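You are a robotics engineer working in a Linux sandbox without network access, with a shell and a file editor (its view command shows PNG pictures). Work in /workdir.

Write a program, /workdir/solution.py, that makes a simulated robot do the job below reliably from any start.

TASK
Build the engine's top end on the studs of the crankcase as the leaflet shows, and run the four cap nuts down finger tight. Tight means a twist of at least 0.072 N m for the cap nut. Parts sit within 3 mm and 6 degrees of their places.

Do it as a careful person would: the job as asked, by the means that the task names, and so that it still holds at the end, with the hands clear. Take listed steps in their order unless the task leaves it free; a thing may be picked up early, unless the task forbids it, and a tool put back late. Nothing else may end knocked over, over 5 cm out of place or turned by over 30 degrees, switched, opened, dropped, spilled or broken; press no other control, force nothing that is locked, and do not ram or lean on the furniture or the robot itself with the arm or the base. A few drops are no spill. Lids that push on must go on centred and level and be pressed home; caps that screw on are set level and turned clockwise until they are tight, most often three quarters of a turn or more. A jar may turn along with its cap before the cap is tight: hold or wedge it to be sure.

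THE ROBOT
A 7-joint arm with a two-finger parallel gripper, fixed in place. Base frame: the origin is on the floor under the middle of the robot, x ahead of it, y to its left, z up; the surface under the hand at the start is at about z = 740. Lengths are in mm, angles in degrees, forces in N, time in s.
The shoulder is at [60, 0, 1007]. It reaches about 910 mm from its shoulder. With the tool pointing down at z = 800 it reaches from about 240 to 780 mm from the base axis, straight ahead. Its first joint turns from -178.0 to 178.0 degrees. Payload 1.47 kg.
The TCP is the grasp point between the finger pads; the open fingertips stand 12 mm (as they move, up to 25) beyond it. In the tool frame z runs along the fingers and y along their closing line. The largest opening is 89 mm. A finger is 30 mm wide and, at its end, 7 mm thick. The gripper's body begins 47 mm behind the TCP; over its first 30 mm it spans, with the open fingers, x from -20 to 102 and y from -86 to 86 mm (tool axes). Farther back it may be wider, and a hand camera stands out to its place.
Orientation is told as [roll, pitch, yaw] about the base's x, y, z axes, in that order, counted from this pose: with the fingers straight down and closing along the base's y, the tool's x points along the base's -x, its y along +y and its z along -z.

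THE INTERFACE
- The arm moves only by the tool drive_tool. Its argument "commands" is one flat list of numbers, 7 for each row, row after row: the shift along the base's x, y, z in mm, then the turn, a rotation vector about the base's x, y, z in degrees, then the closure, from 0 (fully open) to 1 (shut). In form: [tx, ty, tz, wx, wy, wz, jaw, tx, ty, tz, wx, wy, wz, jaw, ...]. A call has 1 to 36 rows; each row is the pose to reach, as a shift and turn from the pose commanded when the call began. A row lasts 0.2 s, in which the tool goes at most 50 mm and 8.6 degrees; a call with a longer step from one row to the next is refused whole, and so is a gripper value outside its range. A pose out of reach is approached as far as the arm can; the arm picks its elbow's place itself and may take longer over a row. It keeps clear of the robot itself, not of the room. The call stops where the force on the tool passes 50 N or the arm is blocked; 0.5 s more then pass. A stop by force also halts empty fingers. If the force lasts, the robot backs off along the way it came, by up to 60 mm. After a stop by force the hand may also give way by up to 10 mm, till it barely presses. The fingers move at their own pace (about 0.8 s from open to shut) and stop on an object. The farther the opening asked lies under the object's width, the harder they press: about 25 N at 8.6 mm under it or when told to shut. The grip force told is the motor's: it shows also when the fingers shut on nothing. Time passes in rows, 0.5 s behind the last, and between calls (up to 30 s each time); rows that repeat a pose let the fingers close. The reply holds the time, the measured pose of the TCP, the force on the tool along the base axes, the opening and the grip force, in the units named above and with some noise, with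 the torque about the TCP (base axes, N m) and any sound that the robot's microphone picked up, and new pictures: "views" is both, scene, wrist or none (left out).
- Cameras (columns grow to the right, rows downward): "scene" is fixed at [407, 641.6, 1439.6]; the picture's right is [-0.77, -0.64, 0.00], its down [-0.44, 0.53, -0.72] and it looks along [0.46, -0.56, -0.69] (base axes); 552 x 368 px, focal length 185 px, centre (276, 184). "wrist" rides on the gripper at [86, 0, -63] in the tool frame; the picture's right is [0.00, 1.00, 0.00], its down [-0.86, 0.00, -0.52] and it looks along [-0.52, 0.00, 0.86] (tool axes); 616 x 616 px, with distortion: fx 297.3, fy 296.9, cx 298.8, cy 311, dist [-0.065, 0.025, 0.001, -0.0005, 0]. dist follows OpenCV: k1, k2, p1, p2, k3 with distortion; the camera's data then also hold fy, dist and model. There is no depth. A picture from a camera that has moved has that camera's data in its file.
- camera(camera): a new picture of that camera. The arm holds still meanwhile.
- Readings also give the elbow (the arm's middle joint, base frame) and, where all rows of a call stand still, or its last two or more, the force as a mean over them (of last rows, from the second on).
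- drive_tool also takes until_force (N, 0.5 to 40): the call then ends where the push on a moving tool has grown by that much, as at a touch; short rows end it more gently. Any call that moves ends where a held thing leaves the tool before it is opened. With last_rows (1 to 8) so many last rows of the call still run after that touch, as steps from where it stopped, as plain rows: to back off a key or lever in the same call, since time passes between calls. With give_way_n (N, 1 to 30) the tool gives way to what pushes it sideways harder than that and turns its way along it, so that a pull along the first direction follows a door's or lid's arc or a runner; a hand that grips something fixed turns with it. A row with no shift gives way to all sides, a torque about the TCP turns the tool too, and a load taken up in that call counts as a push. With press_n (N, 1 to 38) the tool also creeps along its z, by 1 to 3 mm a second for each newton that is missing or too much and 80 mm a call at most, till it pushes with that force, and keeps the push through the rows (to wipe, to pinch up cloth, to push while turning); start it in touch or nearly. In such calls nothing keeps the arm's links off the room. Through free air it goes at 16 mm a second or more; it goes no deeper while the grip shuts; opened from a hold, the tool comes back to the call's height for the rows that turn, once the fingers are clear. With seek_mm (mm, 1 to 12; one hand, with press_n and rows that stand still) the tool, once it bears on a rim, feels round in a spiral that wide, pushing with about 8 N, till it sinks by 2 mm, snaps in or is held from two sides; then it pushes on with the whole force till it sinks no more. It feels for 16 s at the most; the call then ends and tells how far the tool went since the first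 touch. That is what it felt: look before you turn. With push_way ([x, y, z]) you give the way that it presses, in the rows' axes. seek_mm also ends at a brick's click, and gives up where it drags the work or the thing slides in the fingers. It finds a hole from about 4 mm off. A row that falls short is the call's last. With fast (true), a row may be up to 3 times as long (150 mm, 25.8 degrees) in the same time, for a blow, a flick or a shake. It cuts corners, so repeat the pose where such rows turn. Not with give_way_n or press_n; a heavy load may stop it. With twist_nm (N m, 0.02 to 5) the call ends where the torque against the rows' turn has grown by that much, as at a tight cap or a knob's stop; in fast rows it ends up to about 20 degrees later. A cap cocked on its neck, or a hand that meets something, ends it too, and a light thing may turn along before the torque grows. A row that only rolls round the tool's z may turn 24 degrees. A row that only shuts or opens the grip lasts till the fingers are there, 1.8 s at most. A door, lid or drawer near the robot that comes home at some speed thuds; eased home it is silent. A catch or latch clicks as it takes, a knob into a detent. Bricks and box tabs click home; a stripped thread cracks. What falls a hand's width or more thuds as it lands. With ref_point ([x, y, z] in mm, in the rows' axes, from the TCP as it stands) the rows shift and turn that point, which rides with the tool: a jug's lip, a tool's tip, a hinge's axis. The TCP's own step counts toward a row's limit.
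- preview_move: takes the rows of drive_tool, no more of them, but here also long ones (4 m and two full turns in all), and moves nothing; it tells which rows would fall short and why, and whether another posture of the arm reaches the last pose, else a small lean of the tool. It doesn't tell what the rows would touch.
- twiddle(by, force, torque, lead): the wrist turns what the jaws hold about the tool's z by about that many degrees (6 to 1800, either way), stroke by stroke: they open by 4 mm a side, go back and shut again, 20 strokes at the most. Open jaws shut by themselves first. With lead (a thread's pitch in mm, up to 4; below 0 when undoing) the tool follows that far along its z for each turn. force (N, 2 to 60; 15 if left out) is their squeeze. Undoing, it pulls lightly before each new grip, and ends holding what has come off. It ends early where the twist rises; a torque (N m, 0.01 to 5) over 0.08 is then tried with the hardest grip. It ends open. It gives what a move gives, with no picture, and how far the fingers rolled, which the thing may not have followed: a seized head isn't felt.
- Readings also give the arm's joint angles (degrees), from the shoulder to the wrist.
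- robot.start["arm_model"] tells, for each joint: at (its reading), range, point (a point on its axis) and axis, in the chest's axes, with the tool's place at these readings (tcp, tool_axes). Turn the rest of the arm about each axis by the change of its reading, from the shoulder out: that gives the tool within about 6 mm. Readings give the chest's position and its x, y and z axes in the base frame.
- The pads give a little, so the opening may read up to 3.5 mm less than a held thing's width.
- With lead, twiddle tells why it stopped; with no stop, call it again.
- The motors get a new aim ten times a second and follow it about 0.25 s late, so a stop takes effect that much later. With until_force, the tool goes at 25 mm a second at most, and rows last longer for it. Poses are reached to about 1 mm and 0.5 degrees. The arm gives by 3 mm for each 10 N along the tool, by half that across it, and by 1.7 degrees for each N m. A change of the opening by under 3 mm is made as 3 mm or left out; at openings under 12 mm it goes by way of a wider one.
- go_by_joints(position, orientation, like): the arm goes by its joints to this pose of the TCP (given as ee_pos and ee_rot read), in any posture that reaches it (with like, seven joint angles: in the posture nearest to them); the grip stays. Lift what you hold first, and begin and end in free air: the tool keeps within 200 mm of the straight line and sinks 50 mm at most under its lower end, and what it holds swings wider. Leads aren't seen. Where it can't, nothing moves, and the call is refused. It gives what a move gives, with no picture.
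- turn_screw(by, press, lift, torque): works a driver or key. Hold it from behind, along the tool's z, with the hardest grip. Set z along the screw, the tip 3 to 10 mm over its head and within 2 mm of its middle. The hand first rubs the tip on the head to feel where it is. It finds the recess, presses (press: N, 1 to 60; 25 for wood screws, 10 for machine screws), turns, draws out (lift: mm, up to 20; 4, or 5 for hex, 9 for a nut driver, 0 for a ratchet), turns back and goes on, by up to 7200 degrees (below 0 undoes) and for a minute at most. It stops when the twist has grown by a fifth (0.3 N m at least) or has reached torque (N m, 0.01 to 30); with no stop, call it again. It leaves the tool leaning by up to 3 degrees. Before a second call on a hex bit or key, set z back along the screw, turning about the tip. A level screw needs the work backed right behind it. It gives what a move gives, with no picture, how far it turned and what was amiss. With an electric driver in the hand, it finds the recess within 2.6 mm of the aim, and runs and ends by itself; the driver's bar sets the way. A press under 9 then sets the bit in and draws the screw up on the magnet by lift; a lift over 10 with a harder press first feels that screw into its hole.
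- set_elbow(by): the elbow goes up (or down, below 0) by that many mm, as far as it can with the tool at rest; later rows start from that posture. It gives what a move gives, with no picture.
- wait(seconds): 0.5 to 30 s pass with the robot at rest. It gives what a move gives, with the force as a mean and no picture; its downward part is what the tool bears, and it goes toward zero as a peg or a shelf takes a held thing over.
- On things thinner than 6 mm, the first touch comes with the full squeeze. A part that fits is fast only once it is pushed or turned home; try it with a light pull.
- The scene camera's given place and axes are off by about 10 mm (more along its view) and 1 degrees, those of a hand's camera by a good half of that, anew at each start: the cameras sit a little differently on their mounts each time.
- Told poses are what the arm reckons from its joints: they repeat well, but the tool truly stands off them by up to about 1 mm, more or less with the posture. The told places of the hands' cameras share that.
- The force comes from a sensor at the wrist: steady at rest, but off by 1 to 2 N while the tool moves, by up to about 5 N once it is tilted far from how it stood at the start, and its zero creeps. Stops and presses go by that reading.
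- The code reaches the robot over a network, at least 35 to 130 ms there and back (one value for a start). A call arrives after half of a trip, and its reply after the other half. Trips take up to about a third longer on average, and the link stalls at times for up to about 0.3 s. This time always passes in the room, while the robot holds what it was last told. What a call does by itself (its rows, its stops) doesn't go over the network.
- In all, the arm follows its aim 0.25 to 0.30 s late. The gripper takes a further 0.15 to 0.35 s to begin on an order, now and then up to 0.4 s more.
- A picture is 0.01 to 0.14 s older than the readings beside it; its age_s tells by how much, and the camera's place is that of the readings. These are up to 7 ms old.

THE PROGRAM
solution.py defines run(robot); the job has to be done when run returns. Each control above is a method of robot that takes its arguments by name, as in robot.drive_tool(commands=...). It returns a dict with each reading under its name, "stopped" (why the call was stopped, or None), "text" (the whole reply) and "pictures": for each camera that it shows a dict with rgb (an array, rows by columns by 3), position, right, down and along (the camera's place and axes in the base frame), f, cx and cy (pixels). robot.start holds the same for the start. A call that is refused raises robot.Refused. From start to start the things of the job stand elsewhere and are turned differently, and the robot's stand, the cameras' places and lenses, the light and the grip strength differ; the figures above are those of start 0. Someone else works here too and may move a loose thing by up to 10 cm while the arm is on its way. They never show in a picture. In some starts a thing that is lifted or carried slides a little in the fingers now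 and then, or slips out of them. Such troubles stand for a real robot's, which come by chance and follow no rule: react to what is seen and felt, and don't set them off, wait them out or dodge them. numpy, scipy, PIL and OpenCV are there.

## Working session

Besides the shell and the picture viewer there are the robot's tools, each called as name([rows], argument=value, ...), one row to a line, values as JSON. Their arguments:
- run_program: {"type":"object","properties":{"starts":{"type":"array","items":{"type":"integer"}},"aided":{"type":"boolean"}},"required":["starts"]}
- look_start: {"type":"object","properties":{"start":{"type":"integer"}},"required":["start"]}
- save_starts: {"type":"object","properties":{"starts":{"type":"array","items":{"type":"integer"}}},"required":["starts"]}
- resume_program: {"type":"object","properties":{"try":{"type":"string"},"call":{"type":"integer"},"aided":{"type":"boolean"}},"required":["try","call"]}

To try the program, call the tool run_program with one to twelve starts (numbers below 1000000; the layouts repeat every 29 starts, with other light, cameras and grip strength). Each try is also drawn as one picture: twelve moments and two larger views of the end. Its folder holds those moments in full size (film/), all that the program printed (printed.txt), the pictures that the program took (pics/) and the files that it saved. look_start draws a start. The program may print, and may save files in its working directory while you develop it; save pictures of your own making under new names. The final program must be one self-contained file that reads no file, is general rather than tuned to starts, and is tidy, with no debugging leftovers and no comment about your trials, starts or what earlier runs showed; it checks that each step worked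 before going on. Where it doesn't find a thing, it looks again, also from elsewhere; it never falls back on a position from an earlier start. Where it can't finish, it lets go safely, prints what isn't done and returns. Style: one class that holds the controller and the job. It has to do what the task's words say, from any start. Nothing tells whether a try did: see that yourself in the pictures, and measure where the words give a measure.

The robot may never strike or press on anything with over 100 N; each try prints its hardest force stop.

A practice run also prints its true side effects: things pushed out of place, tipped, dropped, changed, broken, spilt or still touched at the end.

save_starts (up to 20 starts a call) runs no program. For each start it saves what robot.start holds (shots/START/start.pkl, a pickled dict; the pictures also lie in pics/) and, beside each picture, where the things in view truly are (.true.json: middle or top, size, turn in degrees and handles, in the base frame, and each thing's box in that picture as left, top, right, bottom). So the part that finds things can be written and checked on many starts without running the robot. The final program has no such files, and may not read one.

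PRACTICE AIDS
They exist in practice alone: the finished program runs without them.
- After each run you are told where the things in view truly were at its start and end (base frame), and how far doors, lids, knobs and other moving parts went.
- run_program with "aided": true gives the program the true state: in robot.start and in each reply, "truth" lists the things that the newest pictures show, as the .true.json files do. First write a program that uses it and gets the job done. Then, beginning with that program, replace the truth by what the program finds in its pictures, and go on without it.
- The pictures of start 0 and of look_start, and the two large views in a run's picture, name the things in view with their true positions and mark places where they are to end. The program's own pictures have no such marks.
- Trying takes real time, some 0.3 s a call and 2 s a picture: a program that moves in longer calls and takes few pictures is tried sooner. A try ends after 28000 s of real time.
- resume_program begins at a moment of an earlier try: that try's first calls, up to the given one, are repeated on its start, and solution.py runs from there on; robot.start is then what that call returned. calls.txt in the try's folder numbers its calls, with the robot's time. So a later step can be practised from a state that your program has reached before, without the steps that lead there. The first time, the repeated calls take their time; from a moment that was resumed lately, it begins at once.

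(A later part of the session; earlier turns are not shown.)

```bash
cd /workdir; cat src/50_finding.py src/45_relief.py
```

```text
    # ------------------------------------------------------------------ finding things

    def showing(self, views, point, relief, most=4):
        """The views that show a point best."""
        over = np.r_[point[:2], max(point[2] + 8, self.lookup(relief, point))]
        good = [view for view in views if self.rectify(view, point[None])[1][0]
                and self.in_sight(relief, view.eye[:3, 3], over)]
        return sorted(good, key=lambda view: np.linalg.norm(view.eye[:3, 3] - point))[:most]

    def zone_grid(self, zone, level, step):
        return self.lattice(shifted(zone.frame, level * UP), *zone.half, step)

    def blend_views(self, views, grid, relief, measure):
        """The mean of a measure of the views' shades over a grid; the steeper a view, the more it counts."""
        total, count, coarse = 0, 1e-3, grid[::4, ::4]
        for view in views:
            shades, seen = self.rectify(view, grid)
            eye = view.eye[:3, 3]
            weight = unit(eye - coarse)[..., 2] ** 6 * (0.02 + self.in_sight(relief, eye, coarse))
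            weight = cv2.resize(weight, seen.shape[::-1]) * cv2.erode(seen.astype(np.uint8), disc(3))
            total, count = total + weight * measure(shades), count + weight
        return total / count

    def spot_flat(self, views, zone, relief, part):
        """Looks for the lines of a part's top face among the edges seen at that height."""
        def directions(image):
            doubled = np.sum((cv2.Sobel(image, -1, 1, 0) + 1j * cv2.Sobel(image, -1, 0, 1)) ** 2, -1)
            return doubled / (np.abs(doubled) + 8)

        grid = self.zone_grid(zone, part.height + (RACK.height if part.tint else 0), 2)
        field = self.blend_views(views, grid, relief, directions)
        field = cv2.GaussianBlur(field.real, (0, 0), 0.7) + 1j * cv2.GaussianBlur(field.imag, (0, 0), 0.7)
        size = [fft.next_fast_len(length + 80) for length in field.shape]
        spectrum = fft.fft2(field.astype(np.complex64), size)
        points, tangents = part.lines[:, 0] + 1j * part.lines[:, 1], part.lines[:, 3] + 1j * part.lines[:, 4]
        best, yaws = np.zeros(field.shape), np.zeros(field.shape)
        for yaw in np.arange(0, 360, 240 / np.abs(points).max()):
            turn = np.exp(1j * np.radians(yaw))
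            pattern, cells = np.zeros(size, np.complex64), np.round(points * turn / 2)
            np.add.at(pattern, (cells.imag.astype(int), cells.real.astype(int)), -(tangents * turn) ** 2 / len(points))
            score = fft.ifft2(spectrum * fft.fft2(pattern).conj()).real[:len(field), :field.shape[1]]
            yaws[score > best] = yaw
            best = np.maximum(best, score)
        return [(best[top], pose(grid[top], zone.frame[:3, :3]) @ flat(0, 0, 0, yaws[top]))
                for top in peaks(best, 8, 0.08)[:5]]

    def spot_patches(self, views, zone, relief, part):
        """Looks for small patches of a part's metal; the guesses have it on its side."""
        guesses, grids = [], [self.zone_grid(zone, level, 2) for level in ((7, 19) if part is NUT else (5, 15))]
        if part is NUT and self.built:
            grids.append(grids[0] + (self.lookup(relief, grids[0]) - self.bench)[..., None] * UP)
        for grid in grids:
            metal = self.blend_views(views, grid, relief, METALS[part]) * self.open_to(part, relief, grid)
            score = cv2.GaussianBlur(metal, (0, 0), 1.5) - 2 * cv2.GaussianBlur(metal, (0, 0), 7)
            guesses += [(score[top], pose(grid[top], ON_ITS_SIDE) @ pose(-part.height / 2 * UP))
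                        for top in peaks(score, 5, 0.1)]
        return guesses

    def open_to(self, part, relief, points):
        """Where metal that is seen may be the part's: many of the known things are as grey as a dowel."""
        return (part is NUT) | (self.lookup(relief, points) < points[..., 2] - 1.3)

    def spot_bores(self, views, zone, relief, part):
        """Looks for a bright rim round a dark bore, a dowel's height over whatever can bear it."""
        def rims(shades):
            light = light_of(shades)
            around = np.sort([np.roll(light, step, (0, 1)) for step in np.int32(ring(0, 0, 4.2)[::2, :2].round())], 0)
            return np.clip(around[1] - cv2.blur(light, (3, 3)), 0, 0.6)

        guesses = []
        for level in (0, 8, 12.5):
            grid = self.zone_grid(zone, level + part.height, 1)
            bears = np.abs(self.lookup(relief, grid) - self.bench - level) < 3
            score = self.blend_views(views, grid, relief, rims) * cv2.dilate(bears.astype(np.uint8), disc(2))
            guesses += [(score[top], pose(grid[top] - part.height * UP)) for top in peaks(score, 6, 0.06)]
        return guesses

    def spot_bands(self, views, zone, relief, part):
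        """Looks for the camshaft's four bright bands and its black sprocket."""
        spots = [[(x, y, 0) for x in part.profile[:, 0].reshape(-1, 2).mean(1)] for y in (-5, 0, 5)]
        guesses = []
        for level in (23, 33):
            grid = self.zone_grid(zone, level, 1.5)
            light = cv2.blur(self.blend_views(views, grid, relief, light_of), (2, 2))
            best, yaws = np.zeros(light.shape), np.zeros(light.shape)
            for yaw in range(0, 360, 6):
                steps = np.int32(np.round(carry(flat(0, 0, 0, yaw), spots) / 1.5))
                score = self.banding(np.mean([[np.roll(light, -step[1::-1], (0, 1)) for step in row]
                                              for row in steps], 0))
                yaws[score > best] = yaw
                best = np.maximum(best, score)
            best *= self.lookup(relief, grid) < self.bench + 20
            guesses += [(best[top], pose(grid[top] - 8 * UP, zone.frame[:3, :3] @ spin((0, 0, yaws[top])) @ ON_ITS_SIDE))
                        for top in peaks(best, 8, 0.05)]
        return guesses

    @staticmethod
    def banding(levels):
        """How much the camshaft's bands stand out, from the light on each of its nine sections."""
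        bands, gaps = levels[2::2], levels[1::2]
        steps = np.minimum(bands - gaps, np.concatenate([bands[:-1] - gaps[1:], bands[-1:] - gaps[-1:]]))
        return np.minimum(0.5 * (bands.min(0) - levels[0]), steps.min(0) + steps.mean(0))

    def light(self, view, points):
        return light_of(self.rectify(view, points)[0])

    def contrast(self, views, part, frame):
        """How clearly a dowel's bore or the camshaft's bands show."""
        def light(view, points):
            return self.light(view, carry(frame, points))

        results = []
        for view in views:
            eye = carry(inverse(frame), view.eye[:3, 3])
            if part is DOWEL:
                rim, bore = (light(view, ring(0, 0, radius, DOWEL.height * (eye[2] > 0))[:, :3]) for radius in (4.2, 1))
                results.append(0.5 * (np.percentile(rim, 25) - bore.mean()))
            else:
                z, radius = part.profile.reshape(-1, 2, 2).mean(1).T
                levels = np.array([light(view, np.c_[np.outer(radius, bearing(heading(eye) + turn)[:2]), z])
                                   for turn in range(-50, 51, 20)])
                results.append(self.banding(np.r_[np.sort(levels[:, 0])[1], levels[:, 1:].mean(0)]))
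        return np.percentile(results, 70)

    def sheen(self, views, frame):
        """How much a bright streak along a dowel stands out from both its flanks."""
        streaks = []
        for view in views:
            side = heading(carry(inverse(frame), view.eye[:3, 3]))
            skin = [[5 * bearing(side + turn) + z * UP for z in range(4, 13, 2)] for turn in range(-75, 76, 15)]
            light = np.median(self.light(view, carry(frame, skin)), 1)
            streaks.append(np.max(light - np.maximum(np.minimum.accumulate(light), np.minimum.accumulate(light[::-1])[::-1])))
        return np.mean(streaks)

    def gasket_tint(self, views, frame):
        """The colour of a gasket's two long sides."""
        spots = carry(frame, [(x, y, 0) for x in range(-14, 15, 4) for y in (-33, 33)])
        samples = [tint_of(shades)[seen] for shades, seen in (self.rectify(view, spots) for view in views)]
        return np.median(np.vstack(samples + [np.zeros((1, 2))]), 0)

    def lined(self, views, part, frame):
        """Whether a gasket's colour shows round its rim; the grey one is darker than the metal under it."""
        spots = carry(frame, RIM_BAND)
        shades = np.vstack([shades[seen] for shades, seen in (self.rectify(view, spots) for view in views)])
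        alike = np.linalg.norm(tint_of(shades) - part.tint, axis=1) < 0.2
        return np.sum(alike & ((light_of(shades) < 4.5) | (part is not FIRE_GASKET))) > 0.4 * len(shades)

    def weigh(self, views, part, guess, relief):
        """A thing fitted near a guess; its score tells how well the pictures bear it out."""
        if part is NUT:
            return self.weigh_patch(views, part, guess, relief)
        if part is DOWEL and lying(guess):
            thing = self.weigh_patch(views, part, guess, relief)
            thing.pose = self.fit_part(views, part, thing.pose, (1.5, 1.5, 1, 3, 3, 8), (3, 2, 2))[0]
            thing.score *= min(self.sheen(views, thing.pose) / 0.42, 1)
            return thing
        if part is DOWEL:
            frame, score = self.fit_part(views, part, guess, (2, 2, 0.7, 2, 2, 2), (3, 2, 2))
        elif part is CAMSHAFT:
            frame, score = self.fit_camshaft(views, guess, (3, 3, 4, 8, 8, 4))
        else:
            frame, score = self.fit_part(views, part, guess, (3, 3, 1.5, 1, 1, 4))
        if part.tint and np.linalg.norm(self.gasket_tint(views, frame) - part.tint) > 0.25:
            score = 0.0
        if part.profile is not None:
            score *= np.clip(self.contrast(views, part, frame) / 0.25, 0, 1)
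        return Record(part=part, pose=frame, score=score, relaid=0)

    def fit_camshaft(self, views, guess, slack):
        """The camshaft's bands look alike from both ends; its black sprocket tells which way round it lies."""
        def sprocket_shade(frame):
            samples = (self.rectify(view, carry(frame, SPROCKET))[0].max(-1) for view in views)
            return np.prod([np.percentile(shades, 35) for shades in samples])

        frame, share = self.fit_part(views, CAMSHAFT, guess, slack)
        if sprocket_shade(frame @ END_FOR_END) < sprocket_shade(frame):
            return self.fit_part(views, CAMSHAFT, frame @ END_FOR_END, slack)
        return frame, share

    def weigh_patch(self, views, part, guess, relief):
        """Tries the ways a small part can rest round the guess's middle against its metal in the pictures."""
        middle = self.middle(part, guess)
        overlap = self.metal_overlap(views, part, middle, relief)
        supports = self.lookup(relief, middle + ring(0, 0, 4)[:, :3])

        def placed(tilt, values):
            return pose(middle + values[:3], spin((0, 0, 8 * values[3])) @ spin((0, tilt, 0))) @ pose(-part.height / 2 * UP)

        def tried(tilt, values, steps):
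            def rate(trial):
                frame = placed(tilt, trial)
                aloft = np.abs(carry(frame, bulk(part))[:, 2].min() - supports).min()
                return overlap(frame) - 0.012 * (2.5 if tilt == NUT_LEANING else aloft)

            return *climb(rate, values, np.eye(4)[:4 if tilt % 180 else 3], steps), tilt

        def turned(tilt):
            return max((tried(tilt, centred + (0, 0, 0, yaw / 8), (1,)) for yaw in range(0, 360, 45)), key=first)[1]

        uneven = np.ptp(self.lookup(relief, middle + ring(0, 0, 10)[:, :3])) > 3
        tilts = (NUT_LYING, 0, 180) + (NUT_LEANING,) * bool(uneven) if part is NUT else (90,)
        centred = tried(0, np.zeros(4), (3, 1.5))[1]
        starts = [(tilt, turned(tilt) if tilt % 180 else centred) for tilt in tilts]
        if part is NUT and self.on_stud(middle):
            starts = [(0, centred + (0, 0, lift, 0)) for lift in (0, 3, 6)]
        score, values, tilt = max((tried(*start, (1, 0.5, 0.5, 0.25)) for start in starts), key=first)
        return Record(part=part, pose=placed(tilt, values), score=score, relaid=0)

    def metal_overlap(self, views, part, middle, relief):
        """A function that tells how well a part at a pose covers the metal that is seen at it and close round it."""
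        cloud = bulk(part)
        pieces = [cloud[cloud[:, 2] < 2], cloud[np.hypot(cloud[:, 0], cloud[:, 1]) < 7]]
        patches = []
        for view in views:
            centre = self.project(view, middle)
            step = view.lens[0, 0] / carry(inverse(view.eye), middle)[2] / 2
            pixels = centre + step * np.moveaxis(np.mgrid[-36:37, -36:37][::-1], 0, -1)
            rays = self.sight_lines(view, pixels).reshape(*pixels.shape[:2], 3) @ view.eye[:3, :3].T
            points = view.eye[:3, 3] + rays * (middle[2] - view.eye[2, 3]) / rays[..., 2:]
            metal = METALS[part](self.shades(view, pixels)) * self.open_to(part, relief, points)
            seen = self.unhidden(view, pixels) & (part is NUT or self.in_sight(relief, view.eye[:3, 3], points))
            patches.append((view, centre, step, metal, seen))

        def overlap(frame):
            shared, either = 0, 1e-6
            for view, centre, step, metal, seen in patches:
                shape = np.zeros(metal.shape, np.uint8)
                for piece in pieces:
                    pixels = (self.project(view, carry(frame, piece)) - centre) / step + 36
                    cv2.fillConvexPoly(shape, cv2.convexHull(np.int32(16 * pixels + 0.5)), 255, cv2.LINE_AA, 4)
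                near = seen * np.minimum(cv2.blur(shape, (29, 29)) / 40, 1)
                shared += np.sum(near * np.minimum(shape / 255, metal))
                either += np.sum(near * np.maximum(shape / 255, metal))
            return shared / either

        return overlap

    def find_fitted(self, views, part, seat):
        """The score and pose of a part that is on its seat or has stuck over it."""
        entry = self.entry_height(part, seat)
        if part is NUT:
            nut = self.weigh_patch(views, part, seat, np.full_like(self.ground, seat[2, 3]))
            return nut.score, nut.pose
        if part is DOWEL:
            frames = [shifted(seat, lift * UP) for lift in range(-2, 12)]
            return max(((self.rim_glint(views, frame), frame) for frame in frames), key=first)
        slack = (2, 2, 4, 5, 5, 3)
        if part is CAMSHAFT:
            fits = [self.fit_camshaft(views, shifted(seat, lift * UP), slack) for lift in (0, 6, 12)]
        else:
            fits = [self.fit_part(views, part, shifted(seat, lift * UP), slack) for lift in np.arange(0, entry, 7)]
        return max(((share * (not part.tint or self.lined(views, part, frame)), frame) for frame, share in fits), key=first)

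    def rim_glint(self, views, frame):
        """How clearly the bright rim of a dowel shows round a stud."""
        results = []
        for view in views:
            side = heading(carry(inverse(frame), view.eye[:3, 3]))
            arc = np.array([bearing(side + turn) for turn in range(-100, 101, 20)])
            rim, wall, stud = (self.light(view, carry(frame, radius * arc + (DOWEL.height + z) * UP))
                               for radius, z in ((4.3, -1), (5, -4.5), (3, 2.5)))
            results.append(5 * np.clip(rim - np.maximum(wall, stud), -0.1, 0.3).mean())
        return np.mean(results)

    def detect(self, views, part, zone, count=1, anew=None):
        """Up to `count` things of a kind in a zone, besides the known ones; one of those may be sought anew."""
        relief, found = self.relief([anew]), []
        spotters = {NUT: [self.spot_patches], DOWEL: [self.spot_bores, self.spot_patches], CAMSHAFT: [self.spot_bands]}
        guesses = [sorted(spot(views, zone, relief, part), key=first, reverse=True)[:14]
                   for spot in spotters.get(part, [self.spot_flat])]
        for promise, guess in itertools.chain(*guesses):
            near = self.showing(views, self.middle(part, guess), relief)
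            if len(near) > (part.profile is not None) and np.linalg.norm((guess[:3, 3] - self.shoulder)[:2]) < FARTHEST:
                thing = self.weigh(near, part, guess, relief)
                thing.score -= 0.15 * (len(near) == 1)
                doubts = sum(np.linalg.norm(place - self.middle(part, thing.pose)) < 10 for place in self.doubtful)
                doubts += 0.7 * (part is DOWEL and lying(guess))
                found.append((thing.score + promise / 2 - 0.3 * doubts, thing))
        chosen = []
        for _, thing in sorted(found, key=first, reverse=True):
            others = [self.middle(part, other.pose) for other in chosen + self.things
                      if other.part is part and other is not anew]
            apart = all(np.linalg.norm((self.middle(part, thing.pose) - other)[:2]) > 11 for other in others)
            if apart and thing.score > part.least:
                chosen.append(thing)
        return chosen[:count]

    @staticmethod
    def middle(part, frame):
        return carry(frame, (0, 0, 0 if part.profile is None else part.profile[[0, -1], 0].mean()))

    # ------------------------------------------------------------------ the relief of the bench

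    def cells(self, points):
        """Column and row in the relief, which has a cell for each square millimetre."""
        return carry(self.to_cells, points)[..., :2]

    def lookup(self, relief, points):
        cells = np.clip(np.round(self.cells(points)).astype(int), 0, 2 * AREA)
        return relief[cells[..., 1], cells[..., 0]]

    def headroom(self, relief, frame, points):
        """The least height over the relief of points that are given in a frame."""
        frame = np.float32(self.to_cells @ frame)
        column, row, z = frame[:3, :3] @ points.T + frame[:3, 3:]
        cells = cv2.remap(relief, column[None], row[None], cv2.INTER_NEAREST, borderMode=cv2.BORDER_REPLICATE)
        return float((z - cells[0]).min())

    def relief(self, without=()):
        """The height of whatever stands at each place."""
        heights = self.ground.copy()
        for thing in self.things:
            if thing in without:
                continue
            for solid in thing.part.solids:
                clouds = [carry(thing.pose, cloud) for cloud in solid]
                outlines = [cv2.convexHull(np.round(16 * self.cells(cloud)).astype(np.int32)) for cloud in clouds]
                left, low, width, height = np.array(cv2.boundingRect(outlines[0])) // 16 + (0, 0, 2, 2)
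                patch = heights[max(low, 0):max(low + height, 0), max(left, 0):max(left + width, 0)]
                if patch.size:
                    outlines = [outline - 16 * np.int32([max(left, 0), max(low, 0)]) for outline in outlines]
                    top = cv2.fillPoly(np.zeros_like(patch), outlines, clouds[0][:, 2].max(), shift=4)
                    np.maximum(patch, top, out=patch)
        return heights

    def in_sight(self, relief, eye, points):
        """Whether nothing in the relief stands between the eye and each point."""
        rays = points[..., None, :] + np.arange(12, 200, 8.0)[:, None] * unit(eye - points)[..., None, :]
        return np.all(self.lookup(relief, rays) < rays[..., 2], -1)

    def chart_clutter(self, views):
        """Enters all that is neither bare bench nor a known thing: the leaflets, far off, and low clutter."""
        grid = self.lattice(self.area, *AREA, 4)
        bare = np.zeros(grid.shape[:2], np.uint8)
        for view in views:
            shades, seen = self.rectify(view, grid)
            tint = tint_of(shades)
            bare += seen & (tint[..., 0] < 0.5 * tint[..., 1] - 0.13)
        bare = cv2.morphologyEx((bare > 1).astype(np.uint8), cv2.MORPH_OPEN, disc(1))
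        wide = cv2.morphologyEx(bare, cv2.MORPH_OPEN, disc(3))
        top = cv2.fillConvexPoly(np.zeros_like(bare), cv2.convexHull(cv2.findNonZero(wide)), 1)
        self.ground[:] = self.bench
        known = cv2.dilate((self.lookup(self.relief(), grid) > self.bench).astype(np.uint8), disc(3))
        clutter = cv2.morphologyEx(top * (1 - bare) * (1 - known), cv2.MORPH_OPEN, disc(2))
        far = cv2.morphologyEx((1 - bare) * (1 - known), cv2.MORPH_OPEN, disc(8))
        far[:(AREA[1] + 150) // 4] = 0
        slope = np.cumsum(np.maximum.accumulate(far, 0), 0) * 4 / np.tan(np.radians(LEAFLET_LEAN))
        heights = np.maximum(22.0 * clutter, np.minimum(slope, LEAFLET_HEIGHT))
        self.ground[:] = self.bench + cv2.resize(heights, self.ground.shape[::-1], interpolation=cv2.INTER_NEAREST)
        self.bench_top = cv2.resize(top, self.ground.shape[::-1], interpolation=cv2.INTER_NEAREST)

    def chart(self, without=()):
        """The relief, widened by each of the margins."""
        layers = [self.relief(without)]
        for growth in np.diff(MARGINS, prepend=0):
            layers.append(cv2.dilate(layers[-1], disc(growth)))
        return layers[1:]

    def close_chart(self, without):
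        """A chart for tight places: its first layer has no margin."""
        return [self.relief(without)] + self.chart(without)

    def leeway(self, chart, tool, width, level, joints=None, load=None):
        """How far the hand could sink before it comes too near to anything; wider margins at a higher level."""
        fingers, body = hand_points(round(width))
        groups = [(tool, fingers, level, 0.5), (tool, body, level + 1, MARGINS[level + 1])]
        if load is not None:
            groups.append((tool, np.float32(load), level + 1, 0.0))
        if joints is not None:
            _, points, axes = self.forward(joints)
            hub = carry(tool, [(0, 0, z) for z in (-175, -210, -245, -280)])
            balls = np.vstack([hub, (hub[1] + points[5]) / 2, points[5] - FOREARM @ axes[4:6]])
            groups.append((pose(), np.float32(balls[:, None] + 42 * BOWL).reshape(-1, 3), max(level + 1, 2), 6.0))
        return min(self.headroom(chart[layer], frame, points) - under for frame, points, layer, under in groups)

    def drum_gap(self, points):
        """How near points come to the crankcase's round ends, which overhang its plate."""
        x, y, z = carry(inverse(self.engine), points).T
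        return min(np.maximum(np.hypot(y, z - DRUM_AXIS) - radius, np.maximum(left - x, x - right)).min()
                   for left, right, radius in DRUM_SIZES)

    def case_gap(self, tool, width, fineness=3):
        """How near the hand comes to any part of the crankcase; below zero, how deep it is in it."""
        points = carry(tool, np.vstack(hand_points(round(width), fineness)))
        x, y, z = (carry(inverse(self.engine), points) + DECK * UP).T
        gaps = [np.max([left - x, x - right, np.abs(y) - half, z - top], 0) for left, right, half, top in CASE_BLOCKS]
        gaps += [np.maximum(np.hypot(x - a, y - b) - radius, z - top) for a, b, radius, top in CASE_POSTS]
        return min(np.min(gaps), self.drum_gap(points))
```

```bash
cd /workdir; cat src/57_looking.py src/55_travel.py src/80_job.py
```

```text
    # ------------------------------------------------------------------ looking about

    def look(self, point, distance=215.0, slant=28.0, side=None, unlike=()):
        """A picture of a point: from about that far, that slant and that side, as reach and room allow."""
        skyline, relief, options = self.skyline(), self.relief(), []
        side, spots = heading(self.aim[:3, 0]) if side is None else side, point + ring(0, 0, 4.5, -4)[::3, :3]
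        for turn, tilt, farther in itertools.product(range(-180, 180, 30), range(-30, 51, 10), (0, 45, 100)):
            direction = np.sin(np.radians(tilt)) * bearing(side + turn) + np.cos(np.radians(tilt)) * UP
            cost = abs(abs(tilt) - slant) / 10 + abs(tilt - CAMERA_PITCH) / 40 + farther / 40 + abs(turn) / 100
            cost += 10 * any(angle_between(direction, view.eye[:3, 3] - point) < 35 for view in unlike)
            eye = point + (distance + farther) * direction
            cost += 7 * (1 - self.in_sight(relief, eye, spots).mean())
            options.append((cost, eye, side + turn, tilt))
        for _, *stand in sorted(options, key=first):
            tool = self.camera_pose(*stand)
            joints = None if self.barred(tool) else self.posture(tool)
            if joints is not None and not self.strain(joints) and self.clears(skyline, tool, joints):
                self.travel(tool)
                return self.snap()
        raise Mishap("there is no place to look from")

    def look_round(self, part, frame, count):
        """Pairs of pictures of a part from different sides; pictures are taken as they are needed."""
        point = np.r_[self.middle(part, frame)[:2], carry(frame, bulk(part))[:, 2].max()]
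        views = [self.look(point)]
        for _ in range(count):
            views.append(self.look(point, unlike=views))
            yield from ([view, views[-1]] for view in views[-2:-4:-1])

    def find_stand(self):
        """Looks round for the red plate under the crankcase; its place becomes the middle of the work area."""
        self.overviews.append(self.snap())
        foot, ahead = self.shoulder * (1, 1, 0), heading(self.tool[:3, 3] - self.shoulder)
        for turns in ((-35, 0, 35), (75, -75), (-115, 115)):
            for turn in turns:
                goal = self.camera_pose(foot + 450 * bearing(ahead + turn) + (self.bench + 490) * UP, ahead + turn + 25, 8)
                if (joints := self.solve(goal)) is not None and self.swing(goal, joints):
                    self.overviews.append(self.snap())
            self.balance_colours(self.overviews)
            score, self.area = self.spot_plate(self.overviews)
            if score > 200:
                self.to_cells = shifted(inverse(self.area), (*AREA, self.bench))
                return
        raise Mishap("the crankcase is not in sight")

    def spot_plate(self, views):
        """The score of the best match for the plate's red border, and the engine's frame on the bench by it."""
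        grid = self.lattice(flat(*self.shoulder[:2], self.bench + 8), 800, 800, 4)
        red, count = 0.0, 1e-3
        for view in views:
            shades, seen = self.rectify(view, grid)
            tint = tint_of(shades)
            red, count = red + (seen & (tint[..., 0] > 0.8) & (tint[..., 1] < 0.35)), count + seen
        red, matches = np.minimum(1, 2 * red / count).astype(np.float32), []
        for yaw in range(0, 180, 3):
            local = np.abs(self.lattice(flat(0, 0, 0, -yaw), 140, 140, 4))
            outside = np.maximum(local[..., 0] - 93, local[..., 1] - 72)
            score = cv2.filter2D(red, -1, np.float32(np.abs(outside + 11) < 11) - (np.abs(outside - 15.5) < 9.5))
            matches.append((score.max(), grid.reshape(-1, 3)[score.argmax()], yaw))
        score, centre, yaw = max(matches, key=first)
        yaw += 180 * (bearing(yaw + 90) @ (centre - self.shoulder) < 0)
        return score, flat(*centre[:2], self.bench, yaw) @ pose((5, 0, 0))

    def scan(self):
        """Pictures of the whole work area, from other places each time."""
        shift, views = 45 * (self.scans > 0) * bearing(137 * self.scans), []
        for index, (x, y) in enumerate([(-255, -130), (-255, 130), (-85, 130), (-85, -130),
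                                        (85, -130), (85, 130), (255, 130), (255, -130)]):
            point = carry(self.area, shift + (x, y, 0))
            side = heading(point - self.shoulder) + 70 * (-1) ** (index + self.scans + 1)
            views.append(self.look(point, 385, 8, side))
        self.scans += 1
        return views

    def scan_engine(self):
        """Pictures of the crankcase and what stands close round it, from four sides."""
        middle = carry(self.area, (0, 0, DECK + 100))
        return [self.look(middle, side=heading(middle - self.shoulder) + turn) for turn in (-135, -45, 45, 135)]

    def survey(self):
        """Finds the crankcase, trues the camera, and finds all the parts."""
        self.find_stand()
        beyond = np.arange(-AREA[1], AREA[1] + 1.0)[:, None] + np.zeros(2 * AREA[0] + 1) - 190
        self.ground = np.float32(self.bench + np.clip(beyond / np.tan(np.radians(LEAFLET_LEAN)), 0, LEAFLET_HEIGHT))
        case = Record(part=CRANKCASE, pose=shifted(self.area, DECK * UP))
        self.things = [case]
        views = self.scan()
        self.balance_colours(views)
        close = self.scan_engine()
        self.overviews += views + close
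        if self.calibrate(self.overviews) < 200:
            raise Mishap("the pictures have too little in common to true the camera")
        guess = shifted(self.spot_plate(views + close)[1], DECK * UP)
        case.pose, share = self.fit_part(close, CRANKCASE, guess, (6, 6, 1, 0.1, 0.1, 3), (12, 8, 5, 3, 2))
        if share < 0.4:
            raise Mishap("the crankcase's deck is not made out")
        self.engine = flat(*case.pose[:2, 3], self.bench + DECK, heading(case.pose[:3, 0]))
        self.drums = Record(part=DRUMS, pose=self.engine)
        self.things.append(self.drums)
        self.take_stock(views + close)
        return True

    def take_stock(self, views):
        """Forgets where the loose things were, and finds them in the pictures."""
        self.things = [thing for thing in self.things if self.stays_put(thing)]
        zone = Record(frame=self.area, half=SEARCHED)
        for part in (BLOCK, RACK, *CASTINGS, *GASKETS, CAMSHAFT, NUT, DOWEL):
            count = (4 if part in (NUT, DOWEL) else 1) - sum(thing.part is part for thing in self.things)
            if count:
                self.things += self.detect(views, part, zone, count)
        self.chart_clutter(self.overviews + views)

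    def on_engine(self, thing):
        return thing.pose[2, 3] > self.bench + DECK - 15

    def stays_put(self, thing):
        """Whether a thing is on the engine for certain; the fitted nuts can feign another one between them."""
        return self.on_engine(thing) and (thing.part is not NUT or self.on_stud(thing.pose[:3, 3]))

    def on_stud(self, point):
        return np.linalg.norm(carry(inverse(self.engine), point)[:2] - STUDS, axis=1).min() < 5

    def locate(self, thing):
        """Measures a thing from close by, and once more if it turns up off the place that was looked at."""
        part = thing.part
        for _ in range(3):
            middle = self.middle(part, thing.pose)
            zone = Record(frame=flat(*middle[:2], self.bench), half=[np.abs(bulk(part)).max() + 25] * 2)
            finds = (self.detect(views, part, zone, anew=thing) for views in self.look_round(part, thing.pose, 2))
            if not (found := next(filter(None, finds), None)):
                break
            thing.pose = found[0].pose
            if np.linalg.norm(self.middle(part, thing.pose) - middle) < 15:
                return
        self.doubtful.append(middle)
        raise Mishap(f"the {part.name} is not where it was seen")

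    def confirm(self, thing):
        """A last look from between the fingers, unless the thing was found at this place again after such a look."""
        relief, middle = self.relief([thing]), self.middle(thing.part, thing.pose)
        if any(np.linalg.norm(middle - place) < 4 for place in self.questioned):
            return
        if views := self.showing([self.snap()], middle - 5 * UP, relief):
            seen = self.weigh(views, thing.part, thing.pose, relief)
            aside = np.cross(self.middle(thing.part, seen.pose) - middle, unit(middle - views[0].eye[:3, 3]))
            if seen.score < 0.5 * thing.part.least or np.linalg.norm(aside) > 4.5:
                self.questioned.append(middle)
                raise Mishap(f"the {thing.part.name} may have been moved")

    def examine(self, part, seat):
        """The pose of a part that is on its seat or has stuck over it; None if the pictures show none."""
        for views in self.look_round(part, seat, 4):
            score, frame = self.find_fitted(views, part, seat)
            if score > part.least:
                return frame
        return None

    def sits(self, thing, seat):
        off = self.middle(thing.part, thing.pose) - self.middle(thing.part, seat)
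        errors = np.hypot(*off[:2]), abs(off[2]), angle_between(thing.pose[:3, 2], seat[:3, 2])
        return np.all(np.less(errors, (4, 3.5, 6) if thing.part is CAMSHAFT else (3, 2.3, 4.5)))

    # ------------------------------------------------------------------ getting about

    def ascent(self, tool, joints, height, spare=0.7):
        """Steps from a pose up toward a height over the bench, drawn sideways only as far as the reach demands."""
        way = [Record(tool=tool, joints=joints, drawn=False)]
        outward = unit((tool[:3, 3] - self.shoulder) * (1, 1, 0))
        while (last := way[-1]).tool[2, 3] < self.bench + height:
            for pull in (0, -6, -12, 8, -20, -30, 20):
                tool = shifted(last.tool, 25 * UP + pull * outward)
                if (joints := self.posture(tool, last.joints, spare)) is not None:
                    way.append(Record(tool=tool, joints=joints, drawn=last.drawn or pull != 0))
                    break
            else:
                break
        return way

    def crossing(self, start, end):
        """Steps from one posture to another, with all joints turning evenly."""
        errors = [step.tool @ inverse(self.forward(step.joints)[0]) for step in (start, end)]

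        def step_at(part):
            joints = start.joints + part * (end.joints - start.joints)
            return Record(tool=blend(*errors, part) @ self.forward(joints)[0], joints=joints)

        probes = [step_at(part).tool for part in np.linspace(0, 1, 9)]
        count = int(8 * np.max([np.divide(gap(a, b), (30, 7)) for a, b in zip(probes, probes[1:])])) + 1
        return [step_at(part) for part in np.linspace(0, 1, count + 1)]

    def skyline(self):
        """The chart to travel by: a part may have been put anywhere since it was last seen."""
        return [np.maximum(layer, self.bench + TALLEST) for layer in self.chart()]

    def clears(self, skyline, tool, joints, least=15):
        load = carry(self.held.grip, bulk(self.held.thing.part)) if self.held else None
        return self.leeway(skyline, tool, self.width, 3, joints, load) >= least

    def route(self, goal):
        """The legs of the lowest clear way to a pose: up, across and down."""
        skyline = self.skyline()
        ways = [self.ascent(self.aim, self.joints, CEILING, 0), self.ascent(goal, self.joints_for(goal), CEILING)]
        for height in np.arange(max(self.aim[2, 3], goal[2, 3]), max(way[-1].tool[2, 3] for way in ways) + 25, 25):
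            up, down = (way[:1 + sum(step.tool[2, 3] < height - 1 for step in way)] for way in ways)
            across = self.crossing(up[-1], down[-1])
            if all(self.clears(skyline, step.tool, step.joints) for step in across):
                return up, across, down[::-1]
        raise Mishap("there is no clear way for the arm")

    def travel(self, goal):
        for attempt in range(3):
            if attempt == 2 or self.joints[5] < 0:
                self.untangle()
            up, across, down = self.route(goal)
            if all(self.follow([step.tool for step in leg[1:]]) for leg in (up, across)):
                self.raise_elbow(down[0].joints)
                if self.joints[5] > 0 and self.follow([step.tool for step in down[1:]]):
                    return
            if self.reply["stopped"]:
                break
        self.unreached.append(goal)
        raise Mishap(f"the arm did not get where it was sent: {self.reply['stopped'] or 'it fell short'}")

    def untangle(self):
        """Goes high up and takes the arm's usual posture."""
        if abs(self.joints[6]) > 170:
            self.glide(self.aim @ flat(0, 0, 0, -15 * np.sign(self.joints[6])), 15)
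        self.follow([step.tool for step in self.ascent(self.aim, self.joints, CEILING, 0)[1:]])
        side = np.clip(heading(self.aim[:3, 3] - self.shoulder), -100, 100)
        goal = pose(self.shoulder * (1, 1, 0) + 450 * bearing(side) + (self.bench + CEILING) * UP, attitude(side))
        if self.clears(self.skyline(), shifted(self.aim, -50 * UP), self.joints):
            self.swing(goal, self.joints_for(goal))

    def raise_elbow(self, joints):
        """Brings the arm back to the planned posture, if its elbow has strayed on the way."""
        stray = self.forward(joints)[1][3] - self.forward(self.joints)[1][3]
        if np.linalg.norm(stray) < 30:
            return
        skyline = self.skyline()
        way = self.crossing(Record(tool=self.aim, joints=self.joints), Record(tool=self.aim, joints=joints))
        free = all(self.clears(skyline, step.tool, step.joints, 0)
                   and np.linalg.norm((step.tool[:3, 3] - self.shoulder)[:2]) > 290 for step in way)
        if not (free and self.swing(self.aim, joints)) and stray[2] > 10:
            with contextlib.suppress(Mishap):
                self.call("set_elbow", by=float(stray[2]))

    def rise(self):
        """Goes up till the hand and its load are clear of everything."""
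        fingers = carry(self.aim, hand_points(round(self.width))[0])
        if min(self.drum_gap(fingers + lift * UP) for lift in (10, 20, 30)) < 2:
            self.glide(self.aim @ pose(-SLANT_IN * UP), 5, until_force=20)
        skyline, path = self.skyline(), []
        for step in self.ascent(self.aim, self.joints, CEILING, 0):
            path.append(step.tool)
            if self.clears(skyline, step.tool, step.joints):
                break
        return len(path) < 2 or self.glide(path[1], 8) and self.follow(path[2:])

    def approach(self, goal):
        """Travels to the first clear place over a pose; returns the steps down from there."""
        skyline, path = self.skyline(), []
        for step in self.ascent(goal, self.joints_for(goal), CEILING):
            path.append(step.tool)
            if len(path) > 1 and self.clears(skyline, step.tool, step.joints):
                break
        self.travel(path[-1])
        return path[-2::-1]

    def lower_by_steps(self, path):
        """Goes down, feeling for anything in the way."""
        if not self.follow(path, until_force=7):
            raise Mishap("something is in the hand's way down")
        self.settle(self.aim)

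    def close_in(self, goal):
        """The last, slow step down; returns how far the tool stayed off."""
        if self.glide(goal, 5, until_force=6):
            self.settle(goal)
        return gap(self.tool, goal)[0]

    # ------------------------------------------------------------------ the job

    def loose(self):
        return [thing for thing in self.things if thing not in self.built and thing.part not in FIXTURES]

    def select(self, part, seat):
        """The thing of a kind that is easiest to bring to a seat; first of all one that is on the engine."""
        things = [thing for thing in self.loose() if thing.part is part]
        if not things:
            raise Mishap(f"no {part.name} is in sight")

        def trouble(thing):
            grasp = self.choose(thing, seat)
            return not self.on_engine(thing), grasp.cost - 3 * thing.relaid if grasp else np.inf

        return min(things, key=trouble) if len(things) > 1 else things[0]

    def riders(self, thing):
        """The loose things that lie on a gasket."""
        def rides(other):
            cloud = carry(inverse(thing.pose) @ other.pose, bulk(other.part))
            over = (np.abs(cloud[:, 0] + 12.4) < 53) & (np.abs(cloud[:, 1]) < 39)
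            return other.part.profile is not None and over.any() and cloud[:, 2].mean() > -1

        return [other for other in self.loose() if thing.part.tint and rides(other)]

    def hindrance(self, thing, seat, spared):
        """The loose thing that keeps the hand from another, if there is one."""
        near = sorted((other for other in self.loose() if other not in spared and gap(thing.pose, other.pose)[0] < 200),
                      key=lambda other: gap(thing.pose, other.pose)[0])
        if near and self.choose(thing, seat, near):
            return next(other for count, other in enumerate(near, 1) if self.choose(thing, seat, near[:count]))
        return None

    def move(self, thing, seat=None, spared=()):
        """One move toward bringing a thing onto a seat or, with none, to a free place. True if it was put on the seat."""
        if not self.stays_put(thing):
            self.locate(thing)
        riders, spared = self.riders(thing), (thing, *spared)
        grasp = None if riders else self.choose(thing, seat)
        if self.tucked(thing) and not (grasp and grasp.cost < AWKWARD) and (plan := self.rolling(thing)):
            self.roll_out(thing, *plan)
        elif grasp:
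            self.take(thing, grasp)
            if grasp.seats and self.put_on(seat):
                return True
            self.put_down()
        elif other := riders[0] if riders else self.hindrance(thing, seat, spared):
            self.move(other, None, spared)
        else:
            self.drag(thing)
        return False

    def shut_in(self, thing):
        """Whether the stack will make a thing hard to get at by the time that it is needed."""
        if self.tucked(thing):
            return True
        turn = max(index for index, (part, _) in enumerate(STACK) if part is thing.part)
        stack = [Record(part=part, pose=self.engine @ seat) for part, seat in STACK[:turn] if part in CASTINGS]
        if not stack or thing.relaid or gap(thing.pose, self.engine)[0] > 400:
            return False
        present, costs = self.things, []
        for standing in ([], stack):
            self.things = [other for other in present if other.part in FIXTURES] + standing
            grasp = self.choose(thing, None if thing.part.profile is not None else self.engine @ STACK[turn][1])
            costs.append(grasp.cost if grasp else np.inf)
        self.things = present
        return costs[1] >= costs[0] + 3

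    def tidy(self):
        """Moves a thing that would be shut in; True if there is none."""
        thing = next(filter(self.shut_in, self.loose()), None)
        if thing:
            self.move(thing)
        return thing is None

    def missing(self, part):
        return sum(kind is part for kind, _ in STACK) - sum(thing.part is part for thing in self.things)

    def advance(self, part, seat):
        """Moves one thing: a part onto its seat, or what must be moved first. True once the part sits."""
        if self.strayed is part and self.missing(part) and (frame := self.examine(part, seat)) is not None:
            self.things.append(Record(part=part, pose=frame, relaid=0))
        self.strayed = None
        thing = self.select(part, seat)
        if part is NUT and np.linalg.norm(thing.pose[:2, 3] - seat[:2, 3]) < 3 and self.on_engine(thing):
            self.tighten(thing, seat)
        elif not self.sits(thing, seat):
            stuck = part.profile is None and self.on_engine(thing)
            if not (stuck and self.coax(thing, seat) or self.move(thing, seat)):
                return False
        frame = self.examine(part, seat)
        if frame is None and part not in (DOWEL, NUT):
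            self.things.remove(thing)
            self.strayed = part
            raise Mishap(f"the {part.name} is not seen on its seat")
        thing.pose = seat if frame is None else frame
        if not self.sits(thing, seat):
            print(f"the {part.name} has stuck over its seat; trying again")
            return False
        thing.pose = seat
        self.built.append(thing)
        return True

    def free_hand(self):
        if self.held and not self.glide(shifted(self.aim, 12 * UP), 3, until_force=20):
            self.let_go(self.tool @ self.held.grip)
        self.rise()
        if self.held:
            self.put_down()

    def recover(self):
        """Gets the hand free and empty, and looks everything over again."""
        self.free_hand()
        views = self.scan()
        self.take_stock(views)
        if any(self.missing(part) for part, _ in STACK):
            self.take_stock(views + self.scan_engine())

    def persist(self, step, remedy, tries):
        """Repeats a step until it returns True, with the remedy after each mishap."""
        upset = None
        for _ in range(tries):
            try:
                if upset:
                    remedy()
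                upset = None
                if step():
                    return
            except SETBACKS as mishap:
                upset = mishap
                print(f"{mishap}; trying again")
        raise Mishap(str(upset or "the part does not come to sit"))

    def install(self, part, seat):
        self.unreached.clear()
        self.persist(lambda: self.advance(part, seat), self.recover, 14)

    def recheck_nuts(self):
        """Goes over the nuts once more, as each may have been eased by those that came after it."""
        for nut in self.built[-4:]:
            seat = nut.pose
            self.persist(lambda: self.tighten(nut, seat) or True, self.free_hand, 3)

    def work(self):
        try:
            self.persist(self.survey, lambda: None, 3)
            try:
                self.persist(self.tidy, self.recover, 14)
            except Mishap:
                self.recover()
            for part, seat in STACK:
                self.install(part, self.engine @ seat)
            self.recheck_nuts()
            print("The top end is built and its four cap nuts are tight.")
        except Exception as trouble:
            left = ", ".join(part.name for part, _ in STACK[len(self.built):])
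            print(f"Stopped: {trouble}. " + (f"Not fitted: {left}." if left else "The cap nuts are not all checked."))
            if self.engine is not None:
                self.withdraw()

    def withdraw(self):
        """Leaves the hand empty and clear; a thing that has no better place is set down right under it."""
        with contextlib.suppress(*SETBACKS):
            self.free_hand()
        with contextlib.suppress(*SETBACKS):
            if self.held:
                self.sink(self.bench + 20, 5)
                self.let_go(self.tool @ self.held.grip)


def run(robot):
    cv2.setNumThreads(1)
    TopEndBuilder(robot).work()
```

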